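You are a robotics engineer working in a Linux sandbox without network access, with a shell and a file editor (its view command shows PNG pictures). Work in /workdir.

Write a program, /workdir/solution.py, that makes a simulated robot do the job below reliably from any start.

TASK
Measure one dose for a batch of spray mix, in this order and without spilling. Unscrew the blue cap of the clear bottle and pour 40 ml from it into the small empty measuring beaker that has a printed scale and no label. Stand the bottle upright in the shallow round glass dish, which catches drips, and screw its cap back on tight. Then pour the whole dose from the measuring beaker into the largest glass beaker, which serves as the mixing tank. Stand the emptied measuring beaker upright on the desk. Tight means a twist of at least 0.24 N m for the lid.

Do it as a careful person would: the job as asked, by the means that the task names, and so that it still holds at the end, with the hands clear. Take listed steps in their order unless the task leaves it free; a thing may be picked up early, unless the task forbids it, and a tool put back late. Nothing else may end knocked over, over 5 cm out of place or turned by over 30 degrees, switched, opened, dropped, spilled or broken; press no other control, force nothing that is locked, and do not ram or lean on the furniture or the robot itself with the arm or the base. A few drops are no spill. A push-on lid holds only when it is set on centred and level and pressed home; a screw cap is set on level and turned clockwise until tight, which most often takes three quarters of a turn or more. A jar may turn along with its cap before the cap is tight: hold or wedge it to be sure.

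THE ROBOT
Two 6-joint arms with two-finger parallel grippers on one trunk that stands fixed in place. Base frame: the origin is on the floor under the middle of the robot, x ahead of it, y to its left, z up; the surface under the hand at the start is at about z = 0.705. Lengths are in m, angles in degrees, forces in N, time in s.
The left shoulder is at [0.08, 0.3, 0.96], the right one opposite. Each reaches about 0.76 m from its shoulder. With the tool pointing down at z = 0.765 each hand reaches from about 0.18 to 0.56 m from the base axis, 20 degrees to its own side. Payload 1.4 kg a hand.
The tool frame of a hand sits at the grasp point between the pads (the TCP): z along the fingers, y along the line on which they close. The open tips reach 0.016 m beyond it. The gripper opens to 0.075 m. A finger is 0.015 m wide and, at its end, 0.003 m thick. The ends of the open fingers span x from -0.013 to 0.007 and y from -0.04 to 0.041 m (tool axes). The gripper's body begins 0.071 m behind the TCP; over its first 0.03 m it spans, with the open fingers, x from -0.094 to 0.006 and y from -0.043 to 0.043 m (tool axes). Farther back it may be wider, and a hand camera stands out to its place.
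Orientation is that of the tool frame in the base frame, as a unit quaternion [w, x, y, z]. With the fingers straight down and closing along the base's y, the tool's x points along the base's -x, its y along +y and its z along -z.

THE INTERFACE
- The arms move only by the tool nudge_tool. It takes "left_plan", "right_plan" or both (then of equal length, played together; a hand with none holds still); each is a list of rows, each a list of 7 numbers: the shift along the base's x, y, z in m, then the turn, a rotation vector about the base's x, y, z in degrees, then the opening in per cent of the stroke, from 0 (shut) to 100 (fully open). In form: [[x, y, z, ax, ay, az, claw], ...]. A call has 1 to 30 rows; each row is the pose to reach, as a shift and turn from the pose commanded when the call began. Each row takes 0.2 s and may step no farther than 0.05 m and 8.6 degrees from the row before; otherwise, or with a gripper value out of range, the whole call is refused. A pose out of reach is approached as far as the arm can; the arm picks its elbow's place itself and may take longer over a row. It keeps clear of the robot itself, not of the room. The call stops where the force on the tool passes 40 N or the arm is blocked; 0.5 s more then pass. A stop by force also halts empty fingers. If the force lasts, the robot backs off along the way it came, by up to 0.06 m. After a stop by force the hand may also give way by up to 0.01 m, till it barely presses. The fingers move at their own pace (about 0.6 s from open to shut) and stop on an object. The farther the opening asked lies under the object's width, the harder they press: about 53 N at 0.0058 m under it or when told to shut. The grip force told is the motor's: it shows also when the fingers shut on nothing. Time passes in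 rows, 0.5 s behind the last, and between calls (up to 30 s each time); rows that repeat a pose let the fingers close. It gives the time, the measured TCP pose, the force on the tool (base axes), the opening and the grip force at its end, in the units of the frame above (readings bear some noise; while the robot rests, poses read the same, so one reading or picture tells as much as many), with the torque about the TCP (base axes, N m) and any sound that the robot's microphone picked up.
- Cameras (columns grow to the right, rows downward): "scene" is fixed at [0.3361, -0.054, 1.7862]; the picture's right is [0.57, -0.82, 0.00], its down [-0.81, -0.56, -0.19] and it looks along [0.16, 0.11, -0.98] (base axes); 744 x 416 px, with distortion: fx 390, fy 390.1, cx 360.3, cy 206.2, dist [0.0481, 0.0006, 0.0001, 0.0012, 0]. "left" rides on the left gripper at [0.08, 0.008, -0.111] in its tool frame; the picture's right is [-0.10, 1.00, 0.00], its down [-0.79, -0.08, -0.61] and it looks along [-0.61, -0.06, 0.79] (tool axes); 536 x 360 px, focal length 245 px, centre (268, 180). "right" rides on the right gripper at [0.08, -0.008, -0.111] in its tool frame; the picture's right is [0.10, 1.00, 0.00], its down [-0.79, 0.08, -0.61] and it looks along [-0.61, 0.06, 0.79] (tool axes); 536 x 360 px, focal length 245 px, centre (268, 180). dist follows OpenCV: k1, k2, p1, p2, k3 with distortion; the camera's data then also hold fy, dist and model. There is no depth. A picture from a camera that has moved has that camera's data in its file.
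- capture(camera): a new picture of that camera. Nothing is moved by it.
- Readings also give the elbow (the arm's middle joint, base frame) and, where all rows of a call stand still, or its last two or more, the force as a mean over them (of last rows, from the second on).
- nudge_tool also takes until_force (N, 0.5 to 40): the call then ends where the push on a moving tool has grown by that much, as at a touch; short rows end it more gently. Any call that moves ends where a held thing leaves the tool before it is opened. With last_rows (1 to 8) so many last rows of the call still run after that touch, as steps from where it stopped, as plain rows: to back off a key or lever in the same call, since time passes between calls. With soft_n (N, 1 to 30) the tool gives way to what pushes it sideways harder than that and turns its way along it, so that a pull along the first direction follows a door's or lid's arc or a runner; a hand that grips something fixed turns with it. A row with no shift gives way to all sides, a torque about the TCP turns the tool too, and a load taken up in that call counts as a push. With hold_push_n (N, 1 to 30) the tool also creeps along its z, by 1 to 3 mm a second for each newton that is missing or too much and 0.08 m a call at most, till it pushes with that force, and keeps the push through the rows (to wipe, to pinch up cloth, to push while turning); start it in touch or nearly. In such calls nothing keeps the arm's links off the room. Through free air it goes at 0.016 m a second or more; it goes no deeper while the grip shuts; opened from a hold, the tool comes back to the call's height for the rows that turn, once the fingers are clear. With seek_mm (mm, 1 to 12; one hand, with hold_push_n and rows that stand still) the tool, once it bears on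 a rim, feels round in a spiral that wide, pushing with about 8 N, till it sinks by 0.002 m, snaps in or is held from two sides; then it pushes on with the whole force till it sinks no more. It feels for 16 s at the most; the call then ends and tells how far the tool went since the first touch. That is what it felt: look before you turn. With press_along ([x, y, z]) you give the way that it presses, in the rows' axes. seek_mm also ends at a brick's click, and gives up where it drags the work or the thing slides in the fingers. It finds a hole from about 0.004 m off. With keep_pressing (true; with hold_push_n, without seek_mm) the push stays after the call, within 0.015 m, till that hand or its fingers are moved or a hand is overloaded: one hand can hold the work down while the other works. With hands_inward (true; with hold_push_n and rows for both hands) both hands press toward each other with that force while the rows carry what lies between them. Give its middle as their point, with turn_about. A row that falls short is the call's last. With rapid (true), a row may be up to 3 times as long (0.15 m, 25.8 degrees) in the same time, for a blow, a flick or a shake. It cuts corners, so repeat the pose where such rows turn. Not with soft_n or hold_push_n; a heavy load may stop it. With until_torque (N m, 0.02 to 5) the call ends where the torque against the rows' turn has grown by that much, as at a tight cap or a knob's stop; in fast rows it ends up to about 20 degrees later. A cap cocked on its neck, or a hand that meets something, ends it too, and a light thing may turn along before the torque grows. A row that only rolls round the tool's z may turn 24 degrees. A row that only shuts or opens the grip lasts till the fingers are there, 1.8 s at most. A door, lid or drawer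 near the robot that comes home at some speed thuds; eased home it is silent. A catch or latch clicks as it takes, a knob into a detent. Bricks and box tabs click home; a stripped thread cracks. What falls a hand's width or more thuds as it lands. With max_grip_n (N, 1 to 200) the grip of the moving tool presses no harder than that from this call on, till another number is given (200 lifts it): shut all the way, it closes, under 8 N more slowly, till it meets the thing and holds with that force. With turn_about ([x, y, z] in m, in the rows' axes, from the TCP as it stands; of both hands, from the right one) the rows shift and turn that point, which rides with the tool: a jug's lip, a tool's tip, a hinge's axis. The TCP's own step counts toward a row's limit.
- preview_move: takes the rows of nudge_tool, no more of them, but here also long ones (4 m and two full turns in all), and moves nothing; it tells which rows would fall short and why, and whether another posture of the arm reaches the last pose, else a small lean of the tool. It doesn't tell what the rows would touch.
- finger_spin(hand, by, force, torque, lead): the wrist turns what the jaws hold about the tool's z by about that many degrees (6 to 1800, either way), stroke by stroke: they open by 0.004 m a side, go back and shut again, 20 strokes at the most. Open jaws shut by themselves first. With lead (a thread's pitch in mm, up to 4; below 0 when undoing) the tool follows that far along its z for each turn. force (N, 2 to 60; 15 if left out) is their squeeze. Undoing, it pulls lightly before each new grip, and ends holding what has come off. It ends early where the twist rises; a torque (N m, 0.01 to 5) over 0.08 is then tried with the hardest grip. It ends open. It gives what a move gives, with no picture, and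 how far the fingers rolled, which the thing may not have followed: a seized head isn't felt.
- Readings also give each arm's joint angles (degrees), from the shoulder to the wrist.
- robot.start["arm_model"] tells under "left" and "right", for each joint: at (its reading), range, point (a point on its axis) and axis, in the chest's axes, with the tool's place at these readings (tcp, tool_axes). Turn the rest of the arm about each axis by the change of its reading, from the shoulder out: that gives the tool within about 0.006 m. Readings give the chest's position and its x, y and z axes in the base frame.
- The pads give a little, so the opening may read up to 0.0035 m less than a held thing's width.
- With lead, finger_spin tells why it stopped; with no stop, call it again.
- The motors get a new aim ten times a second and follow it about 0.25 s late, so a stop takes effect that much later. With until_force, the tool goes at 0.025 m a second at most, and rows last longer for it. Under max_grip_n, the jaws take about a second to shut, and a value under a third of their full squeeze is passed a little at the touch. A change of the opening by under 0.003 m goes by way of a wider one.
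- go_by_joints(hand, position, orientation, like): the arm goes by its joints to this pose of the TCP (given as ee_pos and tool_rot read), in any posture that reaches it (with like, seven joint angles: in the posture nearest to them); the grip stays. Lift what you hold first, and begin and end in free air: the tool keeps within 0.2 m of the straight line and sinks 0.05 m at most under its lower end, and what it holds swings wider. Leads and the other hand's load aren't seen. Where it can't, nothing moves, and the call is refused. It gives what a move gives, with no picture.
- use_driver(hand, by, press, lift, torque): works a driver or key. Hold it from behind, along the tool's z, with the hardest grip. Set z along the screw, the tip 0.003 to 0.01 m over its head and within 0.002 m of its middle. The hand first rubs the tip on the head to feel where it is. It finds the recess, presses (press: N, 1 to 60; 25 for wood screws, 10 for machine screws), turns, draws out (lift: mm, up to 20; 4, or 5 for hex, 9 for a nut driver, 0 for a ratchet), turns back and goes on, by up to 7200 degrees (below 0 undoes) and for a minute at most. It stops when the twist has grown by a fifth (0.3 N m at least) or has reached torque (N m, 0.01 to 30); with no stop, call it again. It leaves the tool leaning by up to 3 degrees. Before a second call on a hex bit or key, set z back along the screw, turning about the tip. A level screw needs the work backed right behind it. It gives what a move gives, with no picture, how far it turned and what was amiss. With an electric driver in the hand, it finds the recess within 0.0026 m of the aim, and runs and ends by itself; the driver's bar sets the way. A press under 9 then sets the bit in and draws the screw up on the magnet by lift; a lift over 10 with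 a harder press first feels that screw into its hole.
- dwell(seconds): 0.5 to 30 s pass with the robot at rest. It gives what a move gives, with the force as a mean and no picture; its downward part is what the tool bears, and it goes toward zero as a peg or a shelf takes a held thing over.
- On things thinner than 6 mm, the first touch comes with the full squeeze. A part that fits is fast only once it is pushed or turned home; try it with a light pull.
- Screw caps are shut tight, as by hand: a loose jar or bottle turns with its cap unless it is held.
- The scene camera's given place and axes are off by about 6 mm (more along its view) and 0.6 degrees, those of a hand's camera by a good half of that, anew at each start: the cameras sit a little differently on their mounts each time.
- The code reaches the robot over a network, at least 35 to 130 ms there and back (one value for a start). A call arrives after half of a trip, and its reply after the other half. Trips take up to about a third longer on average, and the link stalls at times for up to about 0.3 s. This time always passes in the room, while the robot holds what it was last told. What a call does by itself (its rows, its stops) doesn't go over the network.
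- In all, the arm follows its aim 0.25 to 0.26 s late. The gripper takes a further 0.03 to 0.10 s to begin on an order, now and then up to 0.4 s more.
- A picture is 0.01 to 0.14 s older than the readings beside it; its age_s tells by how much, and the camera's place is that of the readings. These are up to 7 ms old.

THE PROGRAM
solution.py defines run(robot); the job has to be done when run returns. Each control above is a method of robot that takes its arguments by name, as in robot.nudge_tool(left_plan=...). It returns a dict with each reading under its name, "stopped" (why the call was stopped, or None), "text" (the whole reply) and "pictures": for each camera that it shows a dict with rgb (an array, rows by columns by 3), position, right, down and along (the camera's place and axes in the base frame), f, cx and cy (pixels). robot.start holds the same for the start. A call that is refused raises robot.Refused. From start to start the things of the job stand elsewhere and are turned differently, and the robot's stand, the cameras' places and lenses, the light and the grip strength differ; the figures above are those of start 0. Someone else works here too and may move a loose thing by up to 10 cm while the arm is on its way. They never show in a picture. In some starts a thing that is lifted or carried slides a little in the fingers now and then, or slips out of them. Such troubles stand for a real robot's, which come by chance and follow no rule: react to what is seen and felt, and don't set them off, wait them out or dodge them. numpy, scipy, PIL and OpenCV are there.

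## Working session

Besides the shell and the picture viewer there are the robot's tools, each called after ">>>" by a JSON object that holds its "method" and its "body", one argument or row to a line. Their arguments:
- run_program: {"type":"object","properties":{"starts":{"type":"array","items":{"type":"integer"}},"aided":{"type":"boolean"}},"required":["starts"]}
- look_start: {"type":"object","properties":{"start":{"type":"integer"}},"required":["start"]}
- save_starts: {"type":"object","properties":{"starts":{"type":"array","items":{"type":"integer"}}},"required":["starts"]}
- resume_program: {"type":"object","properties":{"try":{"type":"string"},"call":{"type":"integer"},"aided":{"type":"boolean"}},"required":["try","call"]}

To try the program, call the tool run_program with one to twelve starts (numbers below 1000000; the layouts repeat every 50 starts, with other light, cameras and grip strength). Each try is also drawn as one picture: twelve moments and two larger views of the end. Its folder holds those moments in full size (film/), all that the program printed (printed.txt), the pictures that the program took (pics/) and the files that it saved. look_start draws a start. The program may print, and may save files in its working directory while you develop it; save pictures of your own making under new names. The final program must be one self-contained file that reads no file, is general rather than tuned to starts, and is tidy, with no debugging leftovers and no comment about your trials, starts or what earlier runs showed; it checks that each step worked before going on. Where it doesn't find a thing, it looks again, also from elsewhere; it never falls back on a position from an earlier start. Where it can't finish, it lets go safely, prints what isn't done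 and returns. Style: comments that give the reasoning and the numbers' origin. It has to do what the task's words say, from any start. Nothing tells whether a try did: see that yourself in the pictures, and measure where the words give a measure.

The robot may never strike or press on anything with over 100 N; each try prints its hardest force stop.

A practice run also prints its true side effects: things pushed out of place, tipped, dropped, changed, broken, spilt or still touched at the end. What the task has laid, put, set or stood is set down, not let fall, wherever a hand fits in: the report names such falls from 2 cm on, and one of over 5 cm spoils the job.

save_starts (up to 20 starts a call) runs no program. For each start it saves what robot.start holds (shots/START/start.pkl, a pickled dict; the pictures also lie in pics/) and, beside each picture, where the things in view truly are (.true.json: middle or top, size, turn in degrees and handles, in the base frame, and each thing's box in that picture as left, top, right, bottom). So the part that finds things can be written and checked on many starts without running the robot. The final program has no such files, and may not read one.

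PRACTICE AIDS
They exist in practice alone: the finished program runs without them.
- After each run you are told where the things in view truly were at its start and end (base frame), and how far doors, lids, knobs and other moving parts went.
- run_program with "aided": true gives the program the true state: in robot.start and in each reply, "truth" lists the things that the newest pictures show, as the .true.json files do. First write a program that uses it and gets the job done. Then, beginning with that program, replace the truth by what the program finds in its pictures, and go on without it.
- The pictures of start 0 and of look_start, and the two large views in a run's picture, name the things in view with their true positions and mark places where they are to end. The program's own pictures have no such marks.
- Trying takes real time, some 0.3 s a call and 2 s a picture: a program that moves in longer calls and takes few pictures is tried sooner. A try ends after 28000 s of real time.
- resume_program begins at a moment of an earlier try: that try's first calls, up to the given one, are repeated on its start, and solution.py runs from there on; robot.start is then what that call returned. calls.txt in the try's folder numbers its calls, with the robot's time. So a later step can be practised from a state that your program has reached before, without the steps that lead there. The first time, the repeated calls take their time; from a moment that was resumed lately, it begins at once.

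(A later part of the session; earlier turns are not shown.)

```bash
cd /workdir; sed -n 1,560p src/p4_job.py
```

```text
# --------------------------------------------------------------------------------------------------- job

# The right hand holds the bottle's body from the side, its camera above, looking down on neck and desk. The
# wrist can do that only with the fingers turned well to the left of the arm's bearing.
BOTTLE_LEAN, BOTTLE_GRIP_HEIGHT, BOTTLE_OFFSET = 56.0, 0.066, 68.0
BOTTLE_OFFSETS = (68, 64, 61, 58, 75, 52, 85, 45, 95, 35, 110)  # others to choose from where things are in the way
BOTTLE_REACH = 0.585  # from the arm's base; beyond it that grip gives out
# With its camera below, the hand reaches 0.14 farther, but it can neither pour nor leave the cap free.
LONG_LEAN = 64.0
# The left hand takes the cap from the other side, its camera below and level with the neck. A stroke is as
# long as it can swing beside the right hand, and between strokes it opens by 10 mm a side.
CAP_LEAN, CAP_STROKE, CAP_GRIP_RISE, CAP_CLAW = 45.0, 50.0, 0.004, 72.0
CAP_TIP = 12.0  # as it is set on; the hand's own droop takes 2 to 7 degrees off that
CAP_TORQUE = 0.45  # N m, about twice what counts as tight
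BEAKER_LEAN, BEAKER_GRIP_HEIGHT = 55.0, 0.046  # under its flare, and with the camera clear of the desk
TANK_HEIGHT = STACKS["tank"][0][1]
CARRY_HEIGHT = 0.035  # clears the dish, sag included, and is no long fall
DISH_FLOOR = 0.004
GOOD_FIT = {"beaker": 0.33, "tank": 0.33, "dish": 0.24}  # a little over what chance matches score in a wide search
SHOVE = 0.13  # someone may have moved a thing by 0.1, and the cameras disagree by the rest


def beyond_reach(foot):
    return apart(foot, arm_base("right")) > BOTTLE_REACH


def drawn_in(foot):
    """Where a thing is, or else would have to be drawn straight in to, for the right hand's grip on the bottle."""
    if not beyond_reach(foot):
        return on_desk(foot)
    return on_desk(arm_base("right") + (BOTTLE_REACH - 0.04) * toward(bearing("right", foot)))


class Job:
    """The steps. Each can be begun anew from wherever a trouble has left things.

    A planning step weighs poses by their room in m; the small factors turn lesser wishes into such room.
    """

    def __init__(self, robot):
        self.robot, self.readings = robot, dict(robot.start)
        self.left, self.right = (Arm(robot, hand, self.readings) for hand in SIDE)
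        self.desk = Desk({"left": self.left, "right": self.right})
        self.feet = self.desk.feet
        self.capped, self.in_dish = True, False
        self.station = None  # where both hands work on the cap: spot, right heading, first left heading
        self.cap_reach = 0.66  # how far from its base the left arm is trusted to work on the cap
        self.seat = None  # as the cap came off: the left tool's turn, and the arms' disagreement about the ring
        self.screwed = 0.0  # how far the cap has been turned since it was set on
        self.dish_home = None  # the bottle's foot and the right heading when it was stood in the dish
        self.dish_origin = None  # where the scene camera saw a dish that had to be drawn nearer
        self.beaker_arm = self.left
        self.beaker_home = None  # the same for the measuring beaker and its hand, and that hand's plumb there
        self.dose = 0.0
        self.blind = []  # camera places from which the thing sought did not show
        self.lost = None  # how a vessel slipped from a hand, until it has been looked for

    # ------------------------------------------------------------------------------------------- finding

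    @staticmethod
    def aside(arm):
        """A pose in which the arm hides nothing of the work from the scene camera."""
        side = SIDE[arm.hand]
        if arm.holds_vessel:
            foot = on_desk(arm_base(arm.hand) + 0.36 * toward(-22 * side)) + 0.15 * UP  # higher than any of the things
            return arm.held.standing(foot, -22 * side + BOTTLE_OFFSET * (arm.held.name == "bottle"))
        return np.array([0.19, -0.40 * side, 0.93]), tool_frame(-35 * side, 0)

    def scene(self):
        return View(self.robot.capture(camera="scene")["pictures"]["scene"])

    def survey(self):
        """Takes both arms out of the way, finds the four things from above and sees where the hand cameras sit."""
        arms, desk = (self.left, self.right), self.desk
        starts = [arm.pose for arm in arms]
        paths = [[blend(arm.pose, self.aside(arm), share) for share in np.linspace(0.1, 1, 10)] for arm in arms]
        plans = {arm.hand + "_plan": arm.rows(path, arm.pose) for arm, path in zip(arms, paths)}
        reply = self.robot.nudge_tool(**plans)
        for arm, start, path in zip(arms, starts, paths):
            arm.book(reply, start, path[-1])
            picture = self.robot.capture(camera=arm.hand)["pictures"][arm.hand]
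            arm.camera = camera_place(arm.hand, [self.robot.start["pictures"][arm.hand], picture])
        view = self.scene()
        desk.axes, desk.front = front_edge(view)
        self.feet.clear()
        for name in ("bottle", "dish", "tank", "beaker"):
            found = self.sightings(view, name)
            self.feet[name] = found[0] if found else self.search_by_hand(name)
        inward, leftward = desk.axes @ np.transpose(list(self.feet.values()))
        desk.back = max(self.feet["beaker"] @ desk.axes[0] + 0.15, inward.max() + 0.075)  # other things lie behind
        desk.wall = min(Desk.WALL_Y, leftward.min() - 0.28)

    def sightings(self, view, name, near=None):
        """Where the scene camera shows a thing within the hands' reach; near an earlier place, if it has one."""
        def possible(foot):
            others = [(other, at) for other, at in self.feet.items() if other != name and near is None]
            free = all(apart(foot, at) > STACKS[other][0][0] + 0.5 * STACKS[name][0][0] for other, at in others)
            reaches = {"tank": dict(left=0.7), "beaker": dict(left=0.73, right=0.68)}.get(name, dict(right=0.75))
            reached = all(apart(foot, arm_base(hand)) < reach for hand, reach in reaches.items())
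            # The job's things are laid out before the rest, within 0.3 of the desk's edge.
            likely = self.desk.depth(foot) < 0.33 if near is None else apart(foot, near) < SHOVE + 0.03
            return free and reached and likely and self.desk.depth(foot) > -0.005
        if name == "bottle" and self.capped:
            found = blue_blobs(view, DESK + MOUTH_HEIGHT)
        else:
            places = [np.array([0.5 + x, y, DESK]) for x, y in grid(0.6, 0.04) if abs(x) < 0.3]
            found = Lines(view).from_above(name, [place for place in places if possible(place)])
            # Seen from above, an empty beaker has the desk's colour, and one with a sample in it hasn't.
            colour = cv2.blur(tint(view.rgb), (5, 5))
            plain = np.median(sample(colour, view.pixels([at for at in places if 0 < self.desk.depth(at) < 0.4])))
            found = [foot for foot in found if name != "beaker" or
                     sample(colour, view.pixels([foot, foot + 0.015 * UP, foot + 0.03 * UP])).min() > plain - 0.1]
            # The arms are full of lines, which may pass for glass.
            found = [foot for foot in found if not self.desk.hides(view.position, foot + STACKS[name][-1][1] * UP)]
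        return [on_desk(foot) for foot in found if possible(foot)]

    def find_from_above(self, view, name, near=None):
        found = self.sightings(view, name, near)
        if not found:
            raise Trouble(f"the {name} is not to be seen")
        self.feet[name] = found[0]

    def clear_view(self, seeker=None):
        """Takes the arms out of the scene camera's way; one that holds a vessel goes only if it is the seeker."""
        for arm in sorted((self.left, self.right), key=lambda arm: arm is not seeker):
            if (arm is seeker or not arm.holds_vessel) and apart(arm.pose[0], self.aside(arm)[0]) > 0.03:
                self.desk.travel(arm, self.aside(arm))

    def glance(self, *names):
        """Notes where these things stand now, as far as the scene camera has them in view."""
        view = self.scene()
        for name in names:
            self.feet[name] = (self.sightings(view, name, self.feet[name]) + [self.feet[name]])[0]

    def look_again(self, arm, name, known):
        """Looks from above around where a thing was last known to be."""
        self.clear_view(arm)
        self.feet[name] = known
        self.glance(name)

    def search_by_hand(self, name):
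        """Looks the desk over patch by patch with an empty hand's camera, from above the tallest of the things."""
        arm, desk = self.left if name in ("tank", "beaker") else self.right, self.desk
        sight = unit(np.array([0.0, -0.4, 1.0])) @ CAMERA_AXES[arm.hand]  # to a part of the picture beyond the fingers
        for x, y in itertools.product((0.2, 0.08), {"beaker": (0.0,), "tank": (0.12, 0.28)}.get(name, (-0.15, -0.33))):
            ahead = np.array([0.45, 0.0, DESK])
            self.feet[name] = spot = ahead + np.array([x - desk.depth(ahead), y]) @ desk.axes
            turns = [tool_frame(heading, lean) for heading in range(0, 360, 30) for lean in (-15, -35, -55)]
            poses = [(spot - R @ (distance * sight + arm.camera), R) for R in turns for distance in (0.34, 0.4)]
            pose = roomiest([(0.1 * (pose[0][2] - DESK - 0.17), pose) for pose in poses if pose[0][2] > DESK + 0.17],
                            lambda pose: desk.room(arm, [pose], desk.posts(), desk.other_arm(arm)))
            if pose is not None:
                desk.travel(arm, pose)
                arm.wait(1.1)
                seen = self.see_bottle(arm.look()) if name == "bottle" else self.see_glass(arm.look(), name)
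                desk.travel(arm, self.aside(arm))
                if seen is not None:
                    return on_desk(seen[0])
        raise Trouble(f"the {name} is not to be seen")

    def see_glass(self, view, name, radius=SHOVE, hidden=False):
        """A glass thing in a hand's picture, or None: the point plumb under its rim's middle, and its axis."""
        lines, height = Lines(view, hidden), OUTLINES[name]["circles"][0][1]
        least = GOOD_FIT[name] - 0.04 * (radius < 0.03)
        others = [at for other, at in self.feet.items() if other not in (name, "bottle", "beaker")]
        shape = "beaker with dose" if name == "beaker" and self.dose > DOSE - 4 else name
        fits = [lines.find(shape, self.feet[name], min(0.03, radius))]
        if radius > 0.03 and fits[0][0] < least + 0.12:
            score, foot, axis = lines.find(shape, self.feet[name], radius)
            fits.append((score - 0.07, foot, axis))  # a wide search meets better chance matches
        for score, foot, axis in sorted(fits, key=lambda fit: -fit[0]):
            foot = foot + height * (axis - UP)
            near = abs(foot[2] - DESK) < 0.045 and apart(foot, self.feet[name]) < SHOVE + 0.03
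            if score > least and near and all(apart(foot, at) > 0.04 for at in others):
                return foot, axis
        return None

    def see_neck(self, view, radius):
        """The middle of the bottle's ring as the right hand's camera shows it from above, or None."""
        near = self.feet["bottle"] + RING_HEIGHT * UP
        if not self.capped:
            return fit_ring(view, near, radius)[0]
        cap = fit_cap(view, near + CAP_TIGHT * UP, radius)
        return None if cap is None else cap - CAP_TIGHT * UP

    def see_bottle(self, view):
        neck = self.see_neck(view, SHOVE)
        return None if neck is None else (neck - RING_HEIGHT * UP, UP)

    def stale(self, pose):
        """The dislike of looking once more from near where nothing showed."""
        camera = pose[0] + pose[1] @ CAMERA_PLACE["left"]
        return sum(max(0.0, 0.02 - 0.17 * np.linalg.norm(camera - old)) for old in self.blind)

    def approach(self, arm, name, plan, see):
        """Goes to where the plan looks at a thing from, until it is seen where the plan took it to be.

        plan() gives a choice that begins with that pose, see(view) the thing's foot and axis or None.
        """
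        known = self.feet[name]
        for _ in range(5):
            choice = plan()
            if choice is None:
                self.look_again(arm, name, known)
                raise Trouble(f"the {arm.hand} hand has no room at the {name}")
            self.desk.travel(arm, choice[0])
            arm.settle(choice[0], 0.008, 1)
            arm.wait(1.1)  # the soft links swing on after the motors have stopped
            view = arm.look()
            seen = see(view)
            if seen is None:
                self.blind.append(view.position)
                self.look_again(arm, name, known)
                continue
            self.blind.clear()
            moved, self.feet[name] = apart(seen[0], self.feet[name]), seen[0]
            if moved < 0.04:
                return choice, view, seen[1]
        raise Trouble(f"the {arm.hand} hand's camera does not find the {name}")

    # ------------------------------------------------------------------------------------------ carrying

    @staticmethod
    def raise_load(arm):
        if arm.held_point()[2] < DESK + 0.6 * CARRY_HEIGHT:
            arm.lift(CARRY_HEIGHT)

    def carry(self, arm, spot, heading):
        """Brings the held thing upright over a spot."""
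        self.raise_load(arm)
        goal = arm.held.standing(on_desk(spot) + CARRY_HEIGHT * UP, heading)
        self.desk.travel(arm, goal)
        arm.settle(goal, 0.004, 2)

    def put_down(self, arm, surface=DESK):
        arm.lower_to_touch(arm.pose[0][2] + surface - arm.held_point()[2])
        self.feet[arm.held.name] = arm.held_point()

    def let_go(self, arm):
        """Opens the hand round a thing that stands, and draws it up clear of it."""
        name = arm.held.name
        self.feet[name] = arm.held_point()
        arm.relax(0.004)
        arm.open()
        self.withdraw(arm, name)

    def withdraw(self, arm, name):
        """The open fingers go up and, as far as room and reach call for it, back along the thing's sides."""
        p, R = arm.pose
        posts, other = self.desk.posts(ignore=[name]), self.desk.other_arm(arm)
        clear = max(self.feet[name][2] + STACKS[name][-1][1] + 0.05 - p[2], 0.025)
        for up, backs, within in ((0.025, (0.0, 0.02, 0.04), 0.006), (clear, (0.02, 0.04, 0.06), 0.015)):
            options = [(0.15 * back, (p + up * UP - back * toward(arm.heading), R)) for back in backs]
            pose = roomiest(options, lambda pose: self.desk.room(arm, [pose], posts, other), least=-0.02)
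            arm.settle(pose or options[-1][1], within, 2, 2 * within)

    # ---------------------------------------------------------------------------------------- the bottle

    @staticmethod
    def bottle_headings(foot):
        return [(0.0002 * abs(offset - BOTTLE_OFFSET), bearing("right", foot) + offset) for offset in BOTTLE_OFFSETS]

    def bottle_grip(self, heading, height=BOTTLE_GRIP_HEIGHT):
< truncated lines 265-279 >
...other, STROKE))
            return None if heading is None else (self.bottle_grip(heading, 0.2), heading)
        (_, heading), view, _ = self.approach(right, "bottle", plan, self.see_bottle)
        neck = self.feet["bottle"] + RING_HEIGHT * UP
        self.feet["bottle"] = right.set_plumb(Lines(view).bottle_axis(neck), neck) - RING_HEIGHT * UP
        self.grip_bottle(self.bottle_grip, heading, (0.135, 0.105, BOTTLE_GRIP_HEIGHT))
        self.check_bottle_in_hand(standing=True)

    def grip_bottle(self, grip, heading, heights):
        """Looks at the neck from each of the heights, and shuts the hand where it was last seen."""
        right = self.right
        for height in heights:
            right.settle(grip(heading, height), 0.002, 2, 0.015)
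            neck = self.see_neck(right.look(), 0.015)
            if neck is None:
                raise Trouble("the bottle is not under the right hand")
            self.feet["bottle"] = neck - RING_HEIGHT * UP
        right.settle(grip(heading), 0.003, 2)
        right.shut_on("bottle", self.feet["bottle"])

    def check_bottle_in_hand(self, standing=False):
        """Sees where the neck is in the hand. A bottle that slid in the air has turned between the pads."""
        right, held = self.right, self.right.held
        self.feet["bottle"] = right.held_point()
        if self.capped:
            neck = self.see_neck(right.look(), 0.03)
        else:
            neck, _ = fit_ring(right.look(), right.held_point(RING_HEIGHT), 0.025, right.pose[1] @ held.axis)
        if neck is None:
            raise Trouble("the bottle's neck does not show in the right hand")
        p, R = right.pose
        if not standing:
            pads = held.foot - (held.foot @ held.axis) * held.axis
            held.axis = unit((neck - p) @ R - pads)
        held.foot = (neck - p) @ R - RING_HEIGHT * held.axis
        self.feet["bottle"] = right.held_point()

    def straighten_bottle(self):
        """The bottle may have tipped or slid in the fingers; let go, it stands straight and is gripped as at first."""
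        right = self.right
        self.feet["bottle"] = right.held_point()
        right.relax(0.004)
        right.open()
        self.grip_bottle(self.bottle_grip, right.heading, (BOTTLE_GRIP_HEIGHT,))
        self.check_bottle_in_hand(standing=True)

    # ------------------------------------------------------------------------------------------- the cap

    @staticmethod
    def cap_grip(cap, heading):
        return cap + CAP_GRIP_RISE * UP, tool_frame(heading, CAP_LEAN)

    @staticmethod
    def slide_stops(start, end, count):
        """Feet and headings along a straight way; the fingers keep their angle to the arm's bearing."""
        offsets = np.linspace(*(heading - bearing("right", foot) for foot, heading in (start, end)), count + 1)[1:]
        feet = start[0] + np.linspace(0, 1, count + 1)[1:, None] * flat(end[0] - start[0])
        return [(foot, bearing("right", foot) + offset) for foot, offset in zip(feet, offsets)]

    def find_station(self, here, heading, sliding):
        """A spot near the dish that both hands work at well, their headings and the room; one to slide to if asked.

        The cap goes back on best where it came off, as the arms' errors are then the same.
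        """
        left, right, desk = self.left, self.right, self.desk
        dish, usual = on_desk(self.feet["dish"]), self.station[0] if self.station else here
        posts = desk.posts(ignore=["dish"] if sliding else [])
        options, plans = [], {}
        for spot in [usual, here] + desk.free_spots():
            reach = apart(spot, arm_base("left"))
            if reach < self.cap_reach and (spot is here or desk.depth(spot) > 0.05) and not beyond_reach(spot):
                dislike = 0.03 * apart(spot, dish) + 0.15 * max(0.0, reach - 0.57)
                options.append((dislike + 0.004 * (apart(spot, usual) > 0.005), spot))

        def room(spot):
            way = here + np.linspace(0.1, 1, 10)[:, None] * (spot - here) if sliding else spot[None]
            gap = gap_to_posts(np.c_[way, np.full(len(way), STACKS["dish"][0][0])], posts)
            if gap < 0.012:
                return gap - 0.012
            best = -1.0
            for offset in (80, 68, 92, 58):
                end = spot, bearing("right", spot) + offset
                stops = self.slide_stops((here, heading), end, max(3, int(apart(here, spot) / 0.04)))
                stops = stops if sliding else [end]
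                poses = [right.held.standing(*stop) for stop in stops]
                holding = min(gap, desk.room(right, poses, posts, NOTHING))
                for sweep in (-45, -38, -52, -60) if holding > max(0.0, best) + 0.003 else ():
                    first = bearing("left", spot) + sweep
                    cap = spot + (RING_HEIGHT + CAP_TIGHT) * UP
                    strokes = [self.cap_grip(cap, first + CAP_STROKE * k / 2) for k in range(3)]
                    setting = strokes[2][0], tool_frame(first + CAP_STROKE, CAP_LEAN + CAP_TIP)
                    # At long reach the left hand is read up to 25 mm farther out than it is.
                    spare = desk.balls(left, self.cap_grip(cap + 0.025 * toward(first - sweep), first))[1]
                    beside = desk.room(left, strokes + [setting, raised(setting, 0.05)], posts,
                                       desk.balls(right, poses[-1])[0], 0.055)
                    value = min(holding, 0.005 + min(spare, beside))
                    if value > best + 0.003:
                        best, plans[tuple(spot)] = value, (*end, first, value)
                    if best > 0.027:
                        return best
            return best
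        spot = roomiest(options, room)
        return None if spot is None else plans[tuple(spot)]

    def plan_station(self):
        station = self.find_station(on_desk(self.right.held_point()), self.right.heading, self.in_dish)
        if station is None:
            self.glance("tank", "beaker")  # one picture has the gap between them right
            raise Trouble("there is no spot at which both hands can work on the cap")
        self.station = station[:3]

    @staticmethod
    def see_cap(view, near, radius, axis=UP):
        cap = cap_from_side(view, near, radius, axis)
        if cap is None:
            raise Trouble("the left hand's camera does not find the cap")
        return cap

    def grip_cap(self, cap, heading):
        """Brings the left hand round the cap by sight, as its readings hide the joints' backlash, and shuts it."""
        left = self.left
        for _ in range(5):
            cap = self.see_cap(left.look(), cap, 0.045)
            goal = self.cap_grip(cap, heading)
            miss = np.linalg.norm(goal[0] - left.pose[0])
            if miss < 0.003:
                break
            if self.desk.balls(left, goal)[1] < 0.003:
                self.cap_reach = apart(self.station[0], arm_base("left")) - 0.03
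                raise Trouble("the cap is at the end of the left arm's reach")
            left.settle(goal, 0.002, 2)
        if miss > 0.008:
            raise Trouble("the left hand does not come to rest round the cap")
        left.shut_on("cap", cap - 0.008 * UP)

    def reach_for_cap(self, heading):
        left, cap = self.left, self.right.held_point(RING_HEIGHT + CAP_TIGHT)
        before = self.cap_grip(cap + 0.035 * (UP - toward(heading)), heading)
        self.desk.travel(left, before)
        left.settle(before, 0.003, 2)
        left.wait(0.9)
        self.grip_cap(cap, heading)

    def twist(self, angle, end, pace=7.5, **options):
        """Turns the left hand about the upright while its TCP goes to end; tells whether that was stopped."""
        p, R = self.left.pose
        shares = np.linspace(0, 1, int(np.ceil(abs(angle) / pace)) + 1)[1:]
        return self.left.play([(p + share * (end - p), turn(UP, share * angle) @ R) for share in shares], **options)

    def regrip_cap(self, heading):
        """The way back is in two halves, as the hand may sink when its joints come free."""
        left = self.left
        cap, home = left.held_point(0.008), left.pose[0]
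        left.open(CAP_CLAW)
        for share in (0.4, 1.0):
            self.twist(share * (heading - left.heading), home, 8.4)
        self.grip_cap(cap, heading)

    def uncap(self):
        """The right hand holds the bottle on the desk, as it would else turn with its cap."""
        right = self.right
        if not self.capped:
            return
        self.take_bottle()
        self.plan_station()
        spot, heading, first = self.station
        if apart(spot, right.held_point()) > 0.005 or abs(heading - right.heading) > 6:
            self.carry(right, spot, heading)
            self.put_down(right)
            self.straighten_bottle()
        self.reach_for_cap(first)
        self.unscrew(first)

    def unscrew(self, first):
        """Every stroke ends where the first began, so that the bottle is not drawn aside little by little."""
        left = self.left
        home = left.pose[0]
        for stroke in range(1, 15):
            self.twist(CAP_STROKE, np.r_[home[:2], left.pose[0][2] + 0.0005])
            # The thread runs for three quarters of a turn or more. From then on a light pull shows if it is free.
            if stroke * CAP_STROKE >= 300 and self.pull_cap():
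                return
            self.regrip_cap(first)
        raise Trouble("the cap does not come off")

    def pull_cap(self):
        """Notes how the cap rests on the neck and lifts it; tells whether it has come off."""
        left = self.left
        view = left.look()
        cap = self.see_cap(view, left.held_point(0.008), 0.015)
        ring, _ = fit_ring(view, cap - CAP_LOOSE * UP, 0.005, cap=(cap, UP))
        if ring is None or np.linalg.norm(cap - CAP_LOOSE * UP - ring) > 0.004:
            ring = cap - CAP_LOOSE * UP
        (p, R), rest, offset = left.pose, cap - ring, ring - self.right.held_point(RING_HEIGHT)
        left.held = Held("cap", (p, R), cap - 0.008 * UP)
        left.shift(0.03 * UP, 0.008)
        ring, _ = fit_ring(left.look(), ring, 0.02, cap=(left.held_point(0.008), UP))
        if ring is None or (left.held_point(0.008) - ring - rest)[2] < 0.005:
            left.shift(-0.03 * UP, 0.01)
            return False
        self.capped, self.seat = False, (R, offset)
        left.settle((p + 0.03 * UP, R), 0.004, 2)
        left.shift(0.02 * UP - 0.04 * toward(left.heading), 0.025)
        return True

    def seat_cap(self):
        """Sets the cap on the neck; gives how far under the hand its command has got in pressing it on.

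        The cap has a millimetre of play, less than the camera errs in range. But a hand that is held up gives way
        at its wrist and slides outward. So the cap lands short with its near edge low, and slides till that hooks.
        """
        left, (level, offset), heading = self.left, self.seat, self.station[2] + CAP_STROKE
        level = turn(UP, heading - azimuth_of(level[:, 2])) @ level
        R = turn(toward(heading - 90), CAP_TIP) @ level
        ring = self.right.held_point(RING_HEIGHT) + offset

        def off_seat(radius):
            """The cap's height over its seat, and the shift that would bring it onto the neck's axis."""
            nonlocal ring
            view, cap_axis = left.look(), left.pose[1] @ left.held.axis
            cap = cap_from_side(view, left.held_point(0.008), 0.015, cap_axis)
            if cap is None:  # the fingers still have it where it was seen last
                cap = left.held_point(0.008)
            left.held.foot = left.held.foot + (cap - left.held_point(0.008)) @ left.pose[1]
            ring, axis = fit_ring(view, ring, radius, cap=(cap, cap_axis))
            if ring is None:
                raise Trouble("the left hand's camera does not find the bottle's neck")
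            along = (cap - ring) @ axis
            return along - CAP_LOOSE, flat(ring + along * axis - cap)
        above = ring + (CAP_LOOSE + 0.045) * UP - R @ (left.held.foot + 0.008 * left.held.axis), R
        self.desk.travel(left, above)
        for short in (0.005, 0.007, 0.007, 0.003):
            left.settle(above, 0.004, 2)
            left.wait(0.9)
            # Short steps, each aimed anew: joints that keep moving one way have no backlash.
            for _ in range(14):
                height, across = off_seat(0.035)
                across = across - short * toward(heading)
                miss = np.linalg.norm(across)
                # The cap's skirt meets the neck 9 mm above its seat, so it comes down to that within a funnel.
                if miss < (0.004 if height < 0.011 else 0.002) and height < 0.016:
                    break
                funnel = 0.013 + np.clip(1.5 * (miss - 0.002), 0.0, 0.012)
                down = np.clip(height - funnel, -0.012 if funnel > 0.016 else 0.0, 0.008)
                left.play([(left.pose[0] + across * (height > 0.008) - down * UP, R)])
            above, pressed = raised(left.pose, 0.025), 0.0
            while miss < 0.004 and height > 0.005 and pressed < 0.024:  # some 7 N with these soft joints
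                pressed += left.press(np.clip(height + 0.002, 0.006, 0.014))
                height, across = off_seat(0.015)
            if height < 0.005 and np.linalg.norm(across) < 0.008:
                pressed += left.press(max(0.002, 0.012 - pressed), level @ R.T)
                if off_seat(0.015)[0] < 0.005:
                    return pressed
            left.shift(pressed * UP)
        raise Trouble("the cap does not go over the neck")

    def screw_tight(self, heading, pressed):
        """Tight is where a second grip, too, meets the torque at once."""
        left, right = self.left, self.right
        home, stopped = left.pose[0], False
        for _ in range(16):
            before, stopped_before = left.heading - right.heading, stopped
            pace = 7.5 if self.screwed < 170 else 4.0  # slower where it may get tight, as a stop comes late
            end = np.r_[home[:2], left.pose[0][2] - 0.0015]
            stopped = self.twist(-CAP_STROKE, end, pace, may_stop=True, until_torque=CAP_TORQUE)
            turned = before - (left.heading - right.heading)
            self.screwed += turned
            if stopped and stopped_before and turned < 22:
                return
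            if pressed > 0.004 and not stopped:  # the thread has caught; still pressing, the open hand would sink
                left.shift(pressed * UP)
            pressed = 0.0
            self.regrip_cap(heading)
        raise Trouble("the cap turns without getting tight")

    def recap(self):
        """Slides the bottle in its dish to where the left hand reaches it, sets the cap on and screws it tight."""
        left = self.left
        self.take_bottle()
        self.plan_station()
        spot, heading, first = self.station
        self.slide_dish(spot, heading)
```

```bash
cd /workdir; cat src/p1_geometry.py; cat src/p3_motion.py
```

```text
"""Measure 40 ml from the bottle into the measuring beaker, recap the bottle in the dish, tip the dose into the tank.

The right hand holds the bottle throughout. The left hand unscrews the cap, keeps it while its camera
watches the pour, and screws it on again. The cap needs both hands and the dish usually lies beyond the left
one, so the bottle is slid over in its dish for capping and slid back. Whichever hand has more room then
empties the measuring beaker.

The pose readings are off by millimetres and degrees, but a hand's camera is fixed to its fingers, so every
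fine step is aimed by that hand's own camera from close by. The sizes of the things are those measured in
pictures of them; their places are found anew each time. Lengths are in m and angles in degrees.
"""
import contextlib
import itertools

import cv2
import numpy as np
from scipy.ndimage import map_coordinates
from scipy.optimize import least_squares, minimize
from scipy.spatial.transform import Rotation

# ---------------------------------------------------------------------------------------------- geometry

DESK = 0.705  # the given height of its top
UP = np.array([0.0, 0.0, 1.0])
SIDE = {"left": -1.0, "right": 1.0}


def unit(v):
    return v / (np.linalg.norm(v) + 1e-12)


def flat(v):
    return np.array([v[0], v[1], 0.0])


def on_desk(p):
    return np.array([p[0], p[1], DESK])


def apart(a, b):
    """Distance seen from above."""
    return float(np.hypot(a[0] - b[0], a[1] - b[1]))


def toward(azimuth):
    return np.array([np.cos(np.radians(azimuth)), np.sin(np.radians(azimuth)), 0.0])


def azimuth_of(v):
    return float(np.degrees(np.arctan2(v[1], v[0])))


def from_rotvec(v):
    return cv2.Rodrigues(np.radians(np.asarray(v, float)))[0]


def rotvec(R):
    return np.degrees(Rotation.from_matrix(R).as_rotvec())


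def turn(axis, angle):
    return from_rotvec(np.asarray(axis, float) * angle)


def angle_between(a, b):
    return float(np.degrees(np.arccos(np.clip(unit(a) @ unit(b), -1, 1))))


def swing(a, b):
    """The smallest rotation that takes direction a to direction b."""
    return turn(unit(np.cross(a, b)), angle_between(a, b))


def circle(centre, axis, radius, count=48):
    a = unit(np.cross(axis, [0.3, 0.9, 0.1]))
    t = np.linspace(0, 2 * np.pi, count, endpoint=False)[:, None]
    return centre + radius * (np.cos(t) * a + np.sin(t) * np.cross(axis, a))


# ------------------------------------------------------------------------------------------ arm and room

# Link lengths and joint ranges are those of robot.start["arm_model"], which is the same for every stand.
LEVEL_TOOL = np.array([[0.0, 0.0, 1.0], [0.0, 1.0, 0.0], [-1.0, 0.0, 0.0]])
UPPER_ARM, FOREARM, WRIST = 0.264, np.hypot(0.245, 0.06), 0.074
FOREARM_BEND = np.degrees(np.arctan2(0.06, 0.245))
WRIST_TO_TCP = np.array([0.044, 0.0, 0.1663])
# The elbow is straight at 14 degrees; its lower limit here leaves some reach for making up for sag.
JOINT_LOW = np.array([-148.0, -88.0, 20.0, -88.0, 2.0, -118.0])
JOINT_HIGH = np.array([173.0, 118.0, 175.0, 88.0, 178.0, 118.0])
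STROKE = 0.075


def arm_base(hand):
    return np.array([0.06, -0.3 * SIDE[hand], 0.96])


def bearing(hand, p):
    return azimuth_of(p - arm_base(hand))


def tool_frame(heading, lean, camera_up=False):
    """The fingers point along the heading, lean from straight down and close horizontally."""
    R = turn(UP, heading) @ turn([0, 1, 0], 90 - lean) @ LEVEL_TOOL
    return R @ np.diag([-1.0, -1.0, 1.0]) if camera_up else R


def joints_for(hand, p, R):
    """The six joint angles for a tool pose, or None beyond the arm's length."""
    side = SIDE[hand]
    wrist = p - R @ WRIST_TO_TCP - arm_base(hand)
    yaw = azimuth_of(wrist)
    M = turn(UP, -yaw) @ R @ LEVEL_TOOL.T
    pitch = (np.degrees(np.arctan2(-M[2, 0], M[0, 0])) + 135) % 360 - 45
    out = np.hypot(wrist[0], wrist[1]) - 0.02 - WRIST * np.sin(np.radians(pitch))
    up = wrist[2] - WRIST * np.cos(np.radians(pitch))
    cosine = (out ** 2 + up ** 2 - UPPER_ARM ** 2 - FOREARM ** 2) / (2 * UPPER_ARM * FOREARM)
    if abs(cosine) > 1:
        return None
    bend = np.arccos(cosine)
    shoulder = np.degrees(np.arctan2(out, up) - np.arctan2(FOREARM * np.sin(bend), UPPER_ARM + FOREARM * cosine))
    elbow = np.degrees(bend) + FOREARM_BEND
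    sway, roll = np.degrees([np.arcsin(np.clip(M[1, 0], -1, 1)), np.arctan2(-M[1, 2], M[1, 1])])
    return np.array([side * yaw, shoulder, elbow, pitch - shoulder - elbow, 90 - side * sway, side * roll])


def arm_points(hand, q):
    """The elbow, the forearm's crook and the two wrist joints."""
    outward = toward(SIDE[hand] * q[0])
    angles = np.radians([q[1], q[1] + q[2] - 90, q[1] + q[2], q[1] + q[2] + q[3]])[:, None]
    links = np.array([[UPPER_ARM], [0.06], [0.245], [WRIST]]) * (np.sin(angles) * outward + np.cos(angles) * UP)
    return arm_base(hand) + 0.02 * outward + np.cumsum(links, 0)


def pose_for(hand, q):
    side = SIDE[hand]
    R = (turn(UP, side * q[0]) @ turn([0, 1, 0], q[1] + q[2] + q[3] - 90) @ turn(UP, side * (90 - q[4]))
         @ turn([1, 0, 0], side * q[5]) @ LEVEL_TOOL)
    return arm_points(hand, q)[3] + R @ WRIST_TO_TCP, R


# The gripper as balls (x, y, z, radius in the tool frame), after the given spans of fingers, body and camera.
FINGER_BALLS = np.array([(-0.003, 0.002, 0.010, 0.007), (-0.008, 0.004, -0.010, 0.010),
                         (-0.005, 0.009, -0.030, 0.011), (-0.025, 0.007, -0.030, 0.010),
                         (-0.008, 0.016, -0.055, 0.014), (-0.040, 0.014, -0.055, 0.014)])
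BODY_BALLS = np.array([(x, y, -0.083, 0.012) for x in (-0.006, -0.03, -0.058, -0.082)
                       for y in (-0.031, -0.01, 0.01, 0.031)]
                      + [(-0.044, 0, z, 0.034) for z in (-0.11, -0.138, -0.166)])
CAMERA_BALLS = np.array([(0.086, 0.008, -0.119, 0.021), (0.055, 0.008, -0.125, 0.01), (0.03, 0.008, -0.13, 0.01)])
LINK_RADIUS = 0.047


def placed(balls, p, R):
    return np.c_[p + balls[:, :3] @ R.T, balls[:, 3]]


def arm_balls(hand, q, p, R, opening):
    finger = FINGER_BALLS + [0, opening / 2, 0, 0]
    gripper = np.vstack([finger, finger * [1, -1, 1, 1], BODY_BALLS, CAMERA_BALLS * [1, -SIDE[hand], 1, 1]])
    elbow, crook, first, second = arm_points(hand, q)
    links = np.vstack([elbow, crook + np.linspace(0, 1, 7)[:, None] * (first - crook), (first + second) / 2])
    return np.vstack([placed(gripper, p, R), np.c_[links, np.full(len(links), LINK_RADIUS)]])


def gap_to_balls(a, b):
    return float((np.linalg.norm(a[:, None, :3] - b[:, :3], axis=2) - a[:, None, 3] - b[:, 3]).min())


def gap_to_posts(balls, posts):
    """Posts are upright cylinders on the desk: rows of x, y, radius and the height of the top."""
    side = np.linalg.norm(balls[:, None, :2] - posts[:, :2], axis=2) - posts[:, 2]
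    over = balls[:, None, 2] - posts[:, 3]
    distance = np.where((side > 0) & (over > 0), np.hypot(side, over), np.maximum(side, over))
    return float((distance - balls[:, None, 3]).min())


def roomiest(options, room, enough=0.03, least=0.004):
    """Of (dislike, option) pairs the one whose room, counted up to enough, most exceeds its dislike (both in m)."""
    best, best_value = None, -np.inf
    for dislike, option in sorted(options, key=lambda pair: pair[0]):
        if enough - dislike <= best_value:
            break
        gap = min(room(option), enough)
        if gap >= least and gap - dislike > best_value:
            best, best_value = option, gap - dislike
    return best


# ------------------------------------------------------------------------------------------------ motion

class Trouble(Exception):
    """A step did not work; it may be tried again."""


def blend(a, b, share):
    return a[0] + share * (b[0] - a[0]), from_rotvec(share * rotvec(b[1] @ a[1].T)) @ a[1]


def strides(a, b, step, angle):
    """How many steps of this length or angle lie between two poses."""
    return max(np.linalg.norm(b[0] - a[0]) / step, np.linalg.norm(rotvec(b[1] @ a[1].T)) / angle, 1e-6)


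def paced(path, step, angle):
    """One pose for each row along a path; the first and last rows are short, so that nothing sloshes or swings."""
    marks = np.cumsum([0] + [strides(a, b, step, angle) for a, b in zip(path, path[1:])])
    lengths = np.ones(int(np.ceil(marks[-1])) + (marks[-1] > 2))
    lengths[[0, -1]] = 0.5
    poses = []
    for mark in np.cumsum(lengths) * marks[-1] / lengths.sum():
        k = min(np.searchsorted(marks, mark), len(path) - 1)
        poses.append(blend(path[k - 1], path[k], (mark - marks[k - 1]) / (marks[k] - marks[k - 1])))
    return poses


def raised(pose, height):
    return pose[0] + height * UP, pose[1]


# Each thing as a stack of cylinders (radius, height of the top), and its width where it is gripped.
STACKS = {"bottle": [(0.033, 0.085), (0.025, 0.105), (0.018, 0.137)], "beaker": [(0.028, 0.072)],
          "tank": [(0.048, 0.125)], "dish": [(0.044, 0.014)], "cap": [(0.017, 0.016)]}
WIDTHS = {"bottle": 0.066, "beaker": 0.055, "cap": 0.034}
NOTHING = np.array([[9.0, 9.0, 9.0, 0.0]])  # a ball out of everyone's way


class Held:
    """A thing in the fingers: the middle of its foot and its axis, in the tool frame."""

    def __init__(self, name, pose, foot):
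        self.name, self.heading, self.upright = name, azimuth_of(pose[1][:, 2]), pose[1]
        self.foot, self.axis = (foot - pose[0]) @ pose[1], UP @ pose[1]
        balls, low = [], 0.0
        for radius, top in STACKS[name]:
            for height in np.linspace(low + 0.008, top - 0.008, int((top - low) / 0.025) + 1):
                ring = circle(self.foot + height * self.axis, self.axis, radius - 0.007, 8)
                balls += [(*point, 0.008) for point in ring]
            low = top
        self.balls = np.array(balls)

    def standing(self, foot, heading):
        """The tool pose in which it is upright with its foot there."""
        R = turn(UP, heading - self.heading) @ swing(self.upright @ self.axis, UP) @ self.upright
        return foot - R @ self.foot, R

    def pouring(self, lip, heading, azimuth, tilt, height, radius):
        """The tool pose in which it is tipped toward the azimuth, with the lowest point of its mouth at the lip."""
        p, R = self.standing(-height * UP - radius * toward(azimuth), heading)
        tip = turn(toward(azimuth + 90), tilt)
        return lip + tip @ p, tip @ R


class Arm:
    """One arm. Its soft joints trail their command, so each move is given from where the hand is read to be."""

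    def __init__(self, robot, hand, readings):
        self.robot, self.hand, self.readings = robot, hand, readings
        self.camera = CAMERA_PLACE[hand]
        self.plumb = np.eye(3)  # from the tool's frame as read to the true one, as far as a picture has shown it
        self.claw = 100.0
        self.held = None
        self.aim = self.pose  # the pose that the motors are told

    @property
    def pose(self):
        w, x, y, z = self.readings[self.hand + "_tool_rot"]
        return np.array(self.readings[self.hand + "_ee_pos"]), Rotation.from_quat([x, y, z, w]).as_matrix() @ self.plumb

    @property
    def heading(self):
        return azimuth_of(self.pose[1][:, 2])

    @property
    def opening(self):
        return self.readings[self.hand + "_opening"]

    @property
    def holds_vessel(self):
        return self.held is not None and self.held.name != "cap"

    def held_point(self, height=0.0):
        """Where the point of the held thing's axis at this height over its foot is."""
        p, R = self.pose
        return p + R @ (self.held.foot + height * self.held.axis)

    def view(self, picture):
        p, R = self.pose
        return View(picture, p + R @ self.camera, CAMERA_AXES[self.hand] @ R.T)

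    def look(self):
        return self.view(self.robot.capture(camera=self.hand)["pictures"][self.hand])

    def set_plumb(self, axis, point):
        """Takes an axis that was seen for truly upright; gives where a point seen with it then lies."""
        p, R = self.pose
        fix = swing(axis, UP)
        self.use_plumb(self.plumb @ R.T @ fix @ R)
        return p + fix @ (point - p)

    def use_plumb(self, plumb):
        self.plumb, self.aim = plumb, (self.aim[0], self.aim[1] @ self.plumb.T @ plumb)

    def rows(self, poses, start):
        return [[*map(float, p - start[0]), *map(float, rotvec(R @ start[1].T)), float(self.claw)] for p, R in poses]

    def book(self, reply, start, end):
        """Notes a call's outcome; tells whether it was stopped."""
        before = self.held and self.held_point()
        self.readings.update(reply)
        cut_short = reply["stopped"] or "out of reach" in reply["text"]
        self.aim = self.pose if cut_short else (self.aim[0] + end[0] - start[0], end[1] @ start[1].T @ self.aim[1])
        if self.held and self.opening < WIDTHS[self.held.name] - 0.008:
            # A call runs on for two or three rows before the loss stops it.
            way = before - self.held_point()
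            back = min(0.05, np.linalg.norm(way) / 2) if reply["stopped"] else 0.0
            slipped, self.held = Slipped(self, self.held_point() + back * unit(way)), None
            raise slipped
        return bool(reply["stopped"])

    def play(self, poses, start=None, may_stop=False, **options):
        """One row for each pose, reckoned from where the hand is or from start; tells whether they were stopped."""
        start = start or self.pose
        for first in range(0, len(poses), 30):
            part = poses[first:first + 30]
            reply = self.robot.nudge_tool(**{self.hand + "_plan": self.rows(part, start)}, **options)
            stopped = self.book(reply, start, part[-1])
            if stopped and not may_stop:
                raise Trouble(f"the {self.hand} arm was stopped: {reply['stopped']}")
            if stopped:
                return True
            start = part[-1]
        return False

    def follow(self, path, step=0.04, angle=8.0, **options):
        """Step and angle are those of a row; the robot allows 0.05 and 8.6."""
        return self.play(paced([self.pose] + path, step, angle), **options)

    def shift(self, by, step=0.015):
        p, R = self.pose
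        self.follow([(p + by, R)], step)

    def press(self, depth, turned=np.eye(3)):
        """Commands the hand slowly downward; gives by how much it stays behind."""
        p, R = self.pose
        self.follow([(p - depth * UP, turned @ R)], 0.004, 2.5)
        return depth - (p[2] - self.pose[0][2])

    def settle(self, pose, within=0.002, tries=3, step=0.02):
        """Goes to a pose, and makes up for what the joints then lack."""
        for _ in range(tries):
            if strides(self.pose, pose, within, 500 * within) < 1:
                break
            self.follow([pose], step, 6.0)

    def wait(self, seconds):
        """The call itself adds half a second."""
        self.play([self.pose] * max(1, round((seconds - 0.5) / 0.2)))

    def relax(self, sag):
        """Commands the pose that the hand is in, so that it neither presses nor springs when it lets go."""
        p, R = self.pose
        self.follow([(p + np.clip(p - self.aim[0], -0.02, 0.02) + sag * UP, R @ self.aim[1].T @ R)], 0.02)
        risen = self.pose[0][2] - p[2]
        if risen > 0.003:
            self.shift(-(risen + 0.002) * UP)

    def open(self, claw=100.0):
        self.held, self.claw = None, claw
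        self.play([self.pose])

    def shut_on(self, name, foot, **options):
        """The pads give, so the opening may read up to 0.0035 less than the thing's width."""
        self.claw = 0.0
        self.play([self.pose], **options)
        if not -0.006 < self.opening - WIDTHS[name] < 0.004:
            width = self.opening
            self.open()
            raise Trouble(f"the {self.hand} hand shut to {width:.3f} m, not on the {name}")
        p, R = self.pose
        self.held = Held(name, (p, R), foot - R[:, 1] * ((foot - p) @ R[:, 1]))  # the fingers centre it

    def lift(self, height):
        """The joints take up their friction and the load before the hand rises, so it needs a second go."""
        self.settle(raised(self.pose, height), 0.006, 2, 0.015)

    def lower_to_touch(self, expected):
        """Lowers the hand to about the expected height, on until it stays behind its command, and eases off."""
        p, R = self.pose
        self.settle((np.r_[p[:2], expected + 0.010], R), 0.003, 2, 0.012)
        behind = 0.0  # friction alone can keep it back by a step, so more is asked for while it is still high
        for _ in range(9):
            z = self.pose[0][2]
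            self.play([(np.r_[p[:2], z - 0.006], R)])
            moved = z - self.pose[0][2]
            behind = behind + 0.006 - moved if moved < 0.003 else 0.0
            if behind > (0.009 if z < expected + 0.008 else 0.02):
                self.shift((behind - 0.004) * UP)
                return
        raise Trouble(f"the {self.hand} hand met nothing on its way down")


class Slipped(Trouble):
    """A held thing left the fingers, about at the place near."""

    def __init__(self, arm, near):
        super().__init__(f"the {arm.held.name} slipped out of the {arm.hand} hand")
        self.arm, self.name, self.near = arm, arm.held.name, near


class Desk:
    """What stands where, and how much room a pose of an arm has among it."""
    # Other lab things stand behind those of the job, none of the nearer ones higher than a small beaker.
    CLUTTER_TOP = DESK + 0.075
    # A tall cabinet stands right of the work, 0.3 m beyond the things and at least this far from the robot.
    WALL_Y = -0.62

    def __init__(self, arms):
        self.arms = arms
        self.feet = {}
        # The desk's own axes, inward and to the left, and the work's bounds along them; the first look sets these.
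        self.axes, self.front, self.back, self.wall = np.eye(3)[:2], 0.25, 0.55, self.WALL_Y

    def depth(self, p):
        """How far behind the front edge a place lies."""
        return p @ self.axes[0] - self.front

    def free_spots(self):
        """Places before the robot that are in from the edge and short of the other lab things."""
        spots = [np.array([0.44 + x, y, DESK]) for x, y in grid(0.4, 0.02)]
        return [spot for spot in spots if 0.05 < self.depth(spot) < self.back - self.front - 0.06]

    def stack(self, name):
        return np.array([(*self.feet[name][:2], radius, DESK + top) for radius, top in STACKS[name]])

    def posts(self, ignore=()):
        ignore = [*ignore, *(arm.held.name for arm in self.arms.values() if arm.held)]
        return np.vstack([(9.0, 9.0, 0.0, 0.0)] + [self.stack(name) for name in self.feet if name not in ignore])

    @staticmethod
    def balls(arm, pose, opening=None):
        """The arm's balls, or None out of reach, and the way that it has to spare; a joint's degree counts as 4 mm."""
        q = joints_for(arm.hand, *pose)
        if q is None:
            return None, -0.1
        balls = arm_balls(arm.hand, q, *pose, arm.opening if opening is None else opening)
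        # A nearly straight arm magnifies its backlash, so what it could still stretch counts too.
        stretch = UPPER_ARM + FOREARM - abs(UPPER_ARM + FOREARM * np.exp(1j * np.radians(q[2] - FOREARM_BEND)))
        return balls, min(0.55 * stretch + 0.003, 0.004 * np.min([q - JOINT_LOW, JOINT_HIGH - q]))

    def other_arm(self, arm, poses=None):
        other = self.arms["left" if arm.hand == "right" else "right"]
        parts = [self.balls(other, pose)[0] for pose in poses or [other.pose]]
        parts += [placed(other.held.balls, *pose) for pose in poses or [other.pose] if other.held]
        return np.vstack([part for part in parts if part is not None] + [NOTHING])

    def hides(self, camera, point):
        """Whether an arm, as it stands now, is between a camera and a point."""
        sight = np.c_[np.linspace(point, camera, 60), np.zeros(60)]
        return any(gap_to_balls(sight, self.other_arm(arm)) < 0 for arm in self.arms.values())

    def room(self, arm, poses, posts, other, opening=None, held=None, load_posts=None):
        """The least gap at any of the poses."""
        return min(self.gaps(arm, poses, posts, other, opening, held, load_posts))

    def gaps(self, arm, poses, posts, other, opening=None, held=None, load_posts=None):
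        held = held or arm.held
        for pose in poses:
            balls, spare = self.balls(arm, pose, opening)
            if spare < 0:
                yield -0.1
                return
            (x, y, z, r), (inward, leftward) = balls.T, self.axes @ balls[:, :3].T
            gaps = [spare, gap_to_posts(balls, posts), gap_to_balls(balls, other),
                    (z - r).min() - DESK + 0.012,  # the desk's height is known better than any place on it
                    (leftward - r).min() - self.wall,
                    (np.maximum(self.back - inward, z - self.CLUTTER_TOP) - r).min() + 0.01,
                    (np.max([x - 0.11, np.abs(y) - 0.42, z - 0.96], axis=0) - r).min()]  # the trunk and shoulders
            if held:
                load = placed(held.balls, *pose)
                gaps += [gap_to_posts(load, posts if load_posts is None else load_posts), gap_to_balls(load, other)]
            yield min(gaps)

    def route(self, arm, goal):
        """The roomiest of the direct way and of detours over and around things. A vessel is kept upright."""
        start, posts, other = arm.pose, self.posts(), self.other_arm(arm)

        def leg(a, b):
            shares = np.linspace(0, 1, int(strides(a, b, 0.025, 12.0)) + 2)[1:]
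            ends = [joints_for(arm.hand, *pose) for pose in (a, b)]
            if arm.holds_vessel or ends[0] is None or ends[1] is None:
                return [blend(a, b, share) for share in shares]
            return [pose_for(arm.hand, ends[0] + share * (ends[1] - ends[0])) for share in shares]

        def path(stops):
            return [pose for a, b in zip([start] + stops, stops + [goal]) for pose in leg(a, b)]
        tight = [(end[0], 0.03 - max(self.room(arm, [end], posts, other), -0.01)) for end in (start, goal)]

        def room(stops):
            # Next to an end that is itself close to something, no more room can be asked for than it has.
            poses = path(stops)
            return min(gap + max(0.0, *(lack - 0.4 * np.linalg.norm(pose[0] - end) for end, lack in tight))
                       for pose, gap in zip(poses, self.gaps(arm, poses, posts, other)))
        middle, options = blend(start, goal, 0.5), [(0.0, [])]
        climb = 0.12 if arm.holds_vessel else 0.02  # a vessel that slips lands on its foot only from low down
        for up in (0.04, 0.08, 0.13, 0.18):
            top = max(start[0][2], goal[0][2]) + up - 0.04
            options += [(0.002 + climb * up, [raised(middle, up)]),
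                        (0.003 + climb * up, [raised(end, top - end[0][2]) for end in (start, goal)])]
        for azimuth, by, up in itertools.product(range(0, 360, 60), (0.07, 0.14), (0.0, 0.08)):
            aside = middle[0] + by * toward(azimuth) + up * UP, middle[1]
            options.append((0.003 + 0.03 * by + (climb + 0.01) * up, [aside]))
        stops = roomiest(options, room, least=0.008)
        if stops is None:
            raise Trouble(f"the {arm.hand} hand has no clear way")
        return path(stops)

    def travel(self, arm, goal):
        """An open vessel goes at half the pace."""
        arm.follow(self.route(arm, goal), 0.025 if arm.holds_vessel else 0.045, 8.0)
```

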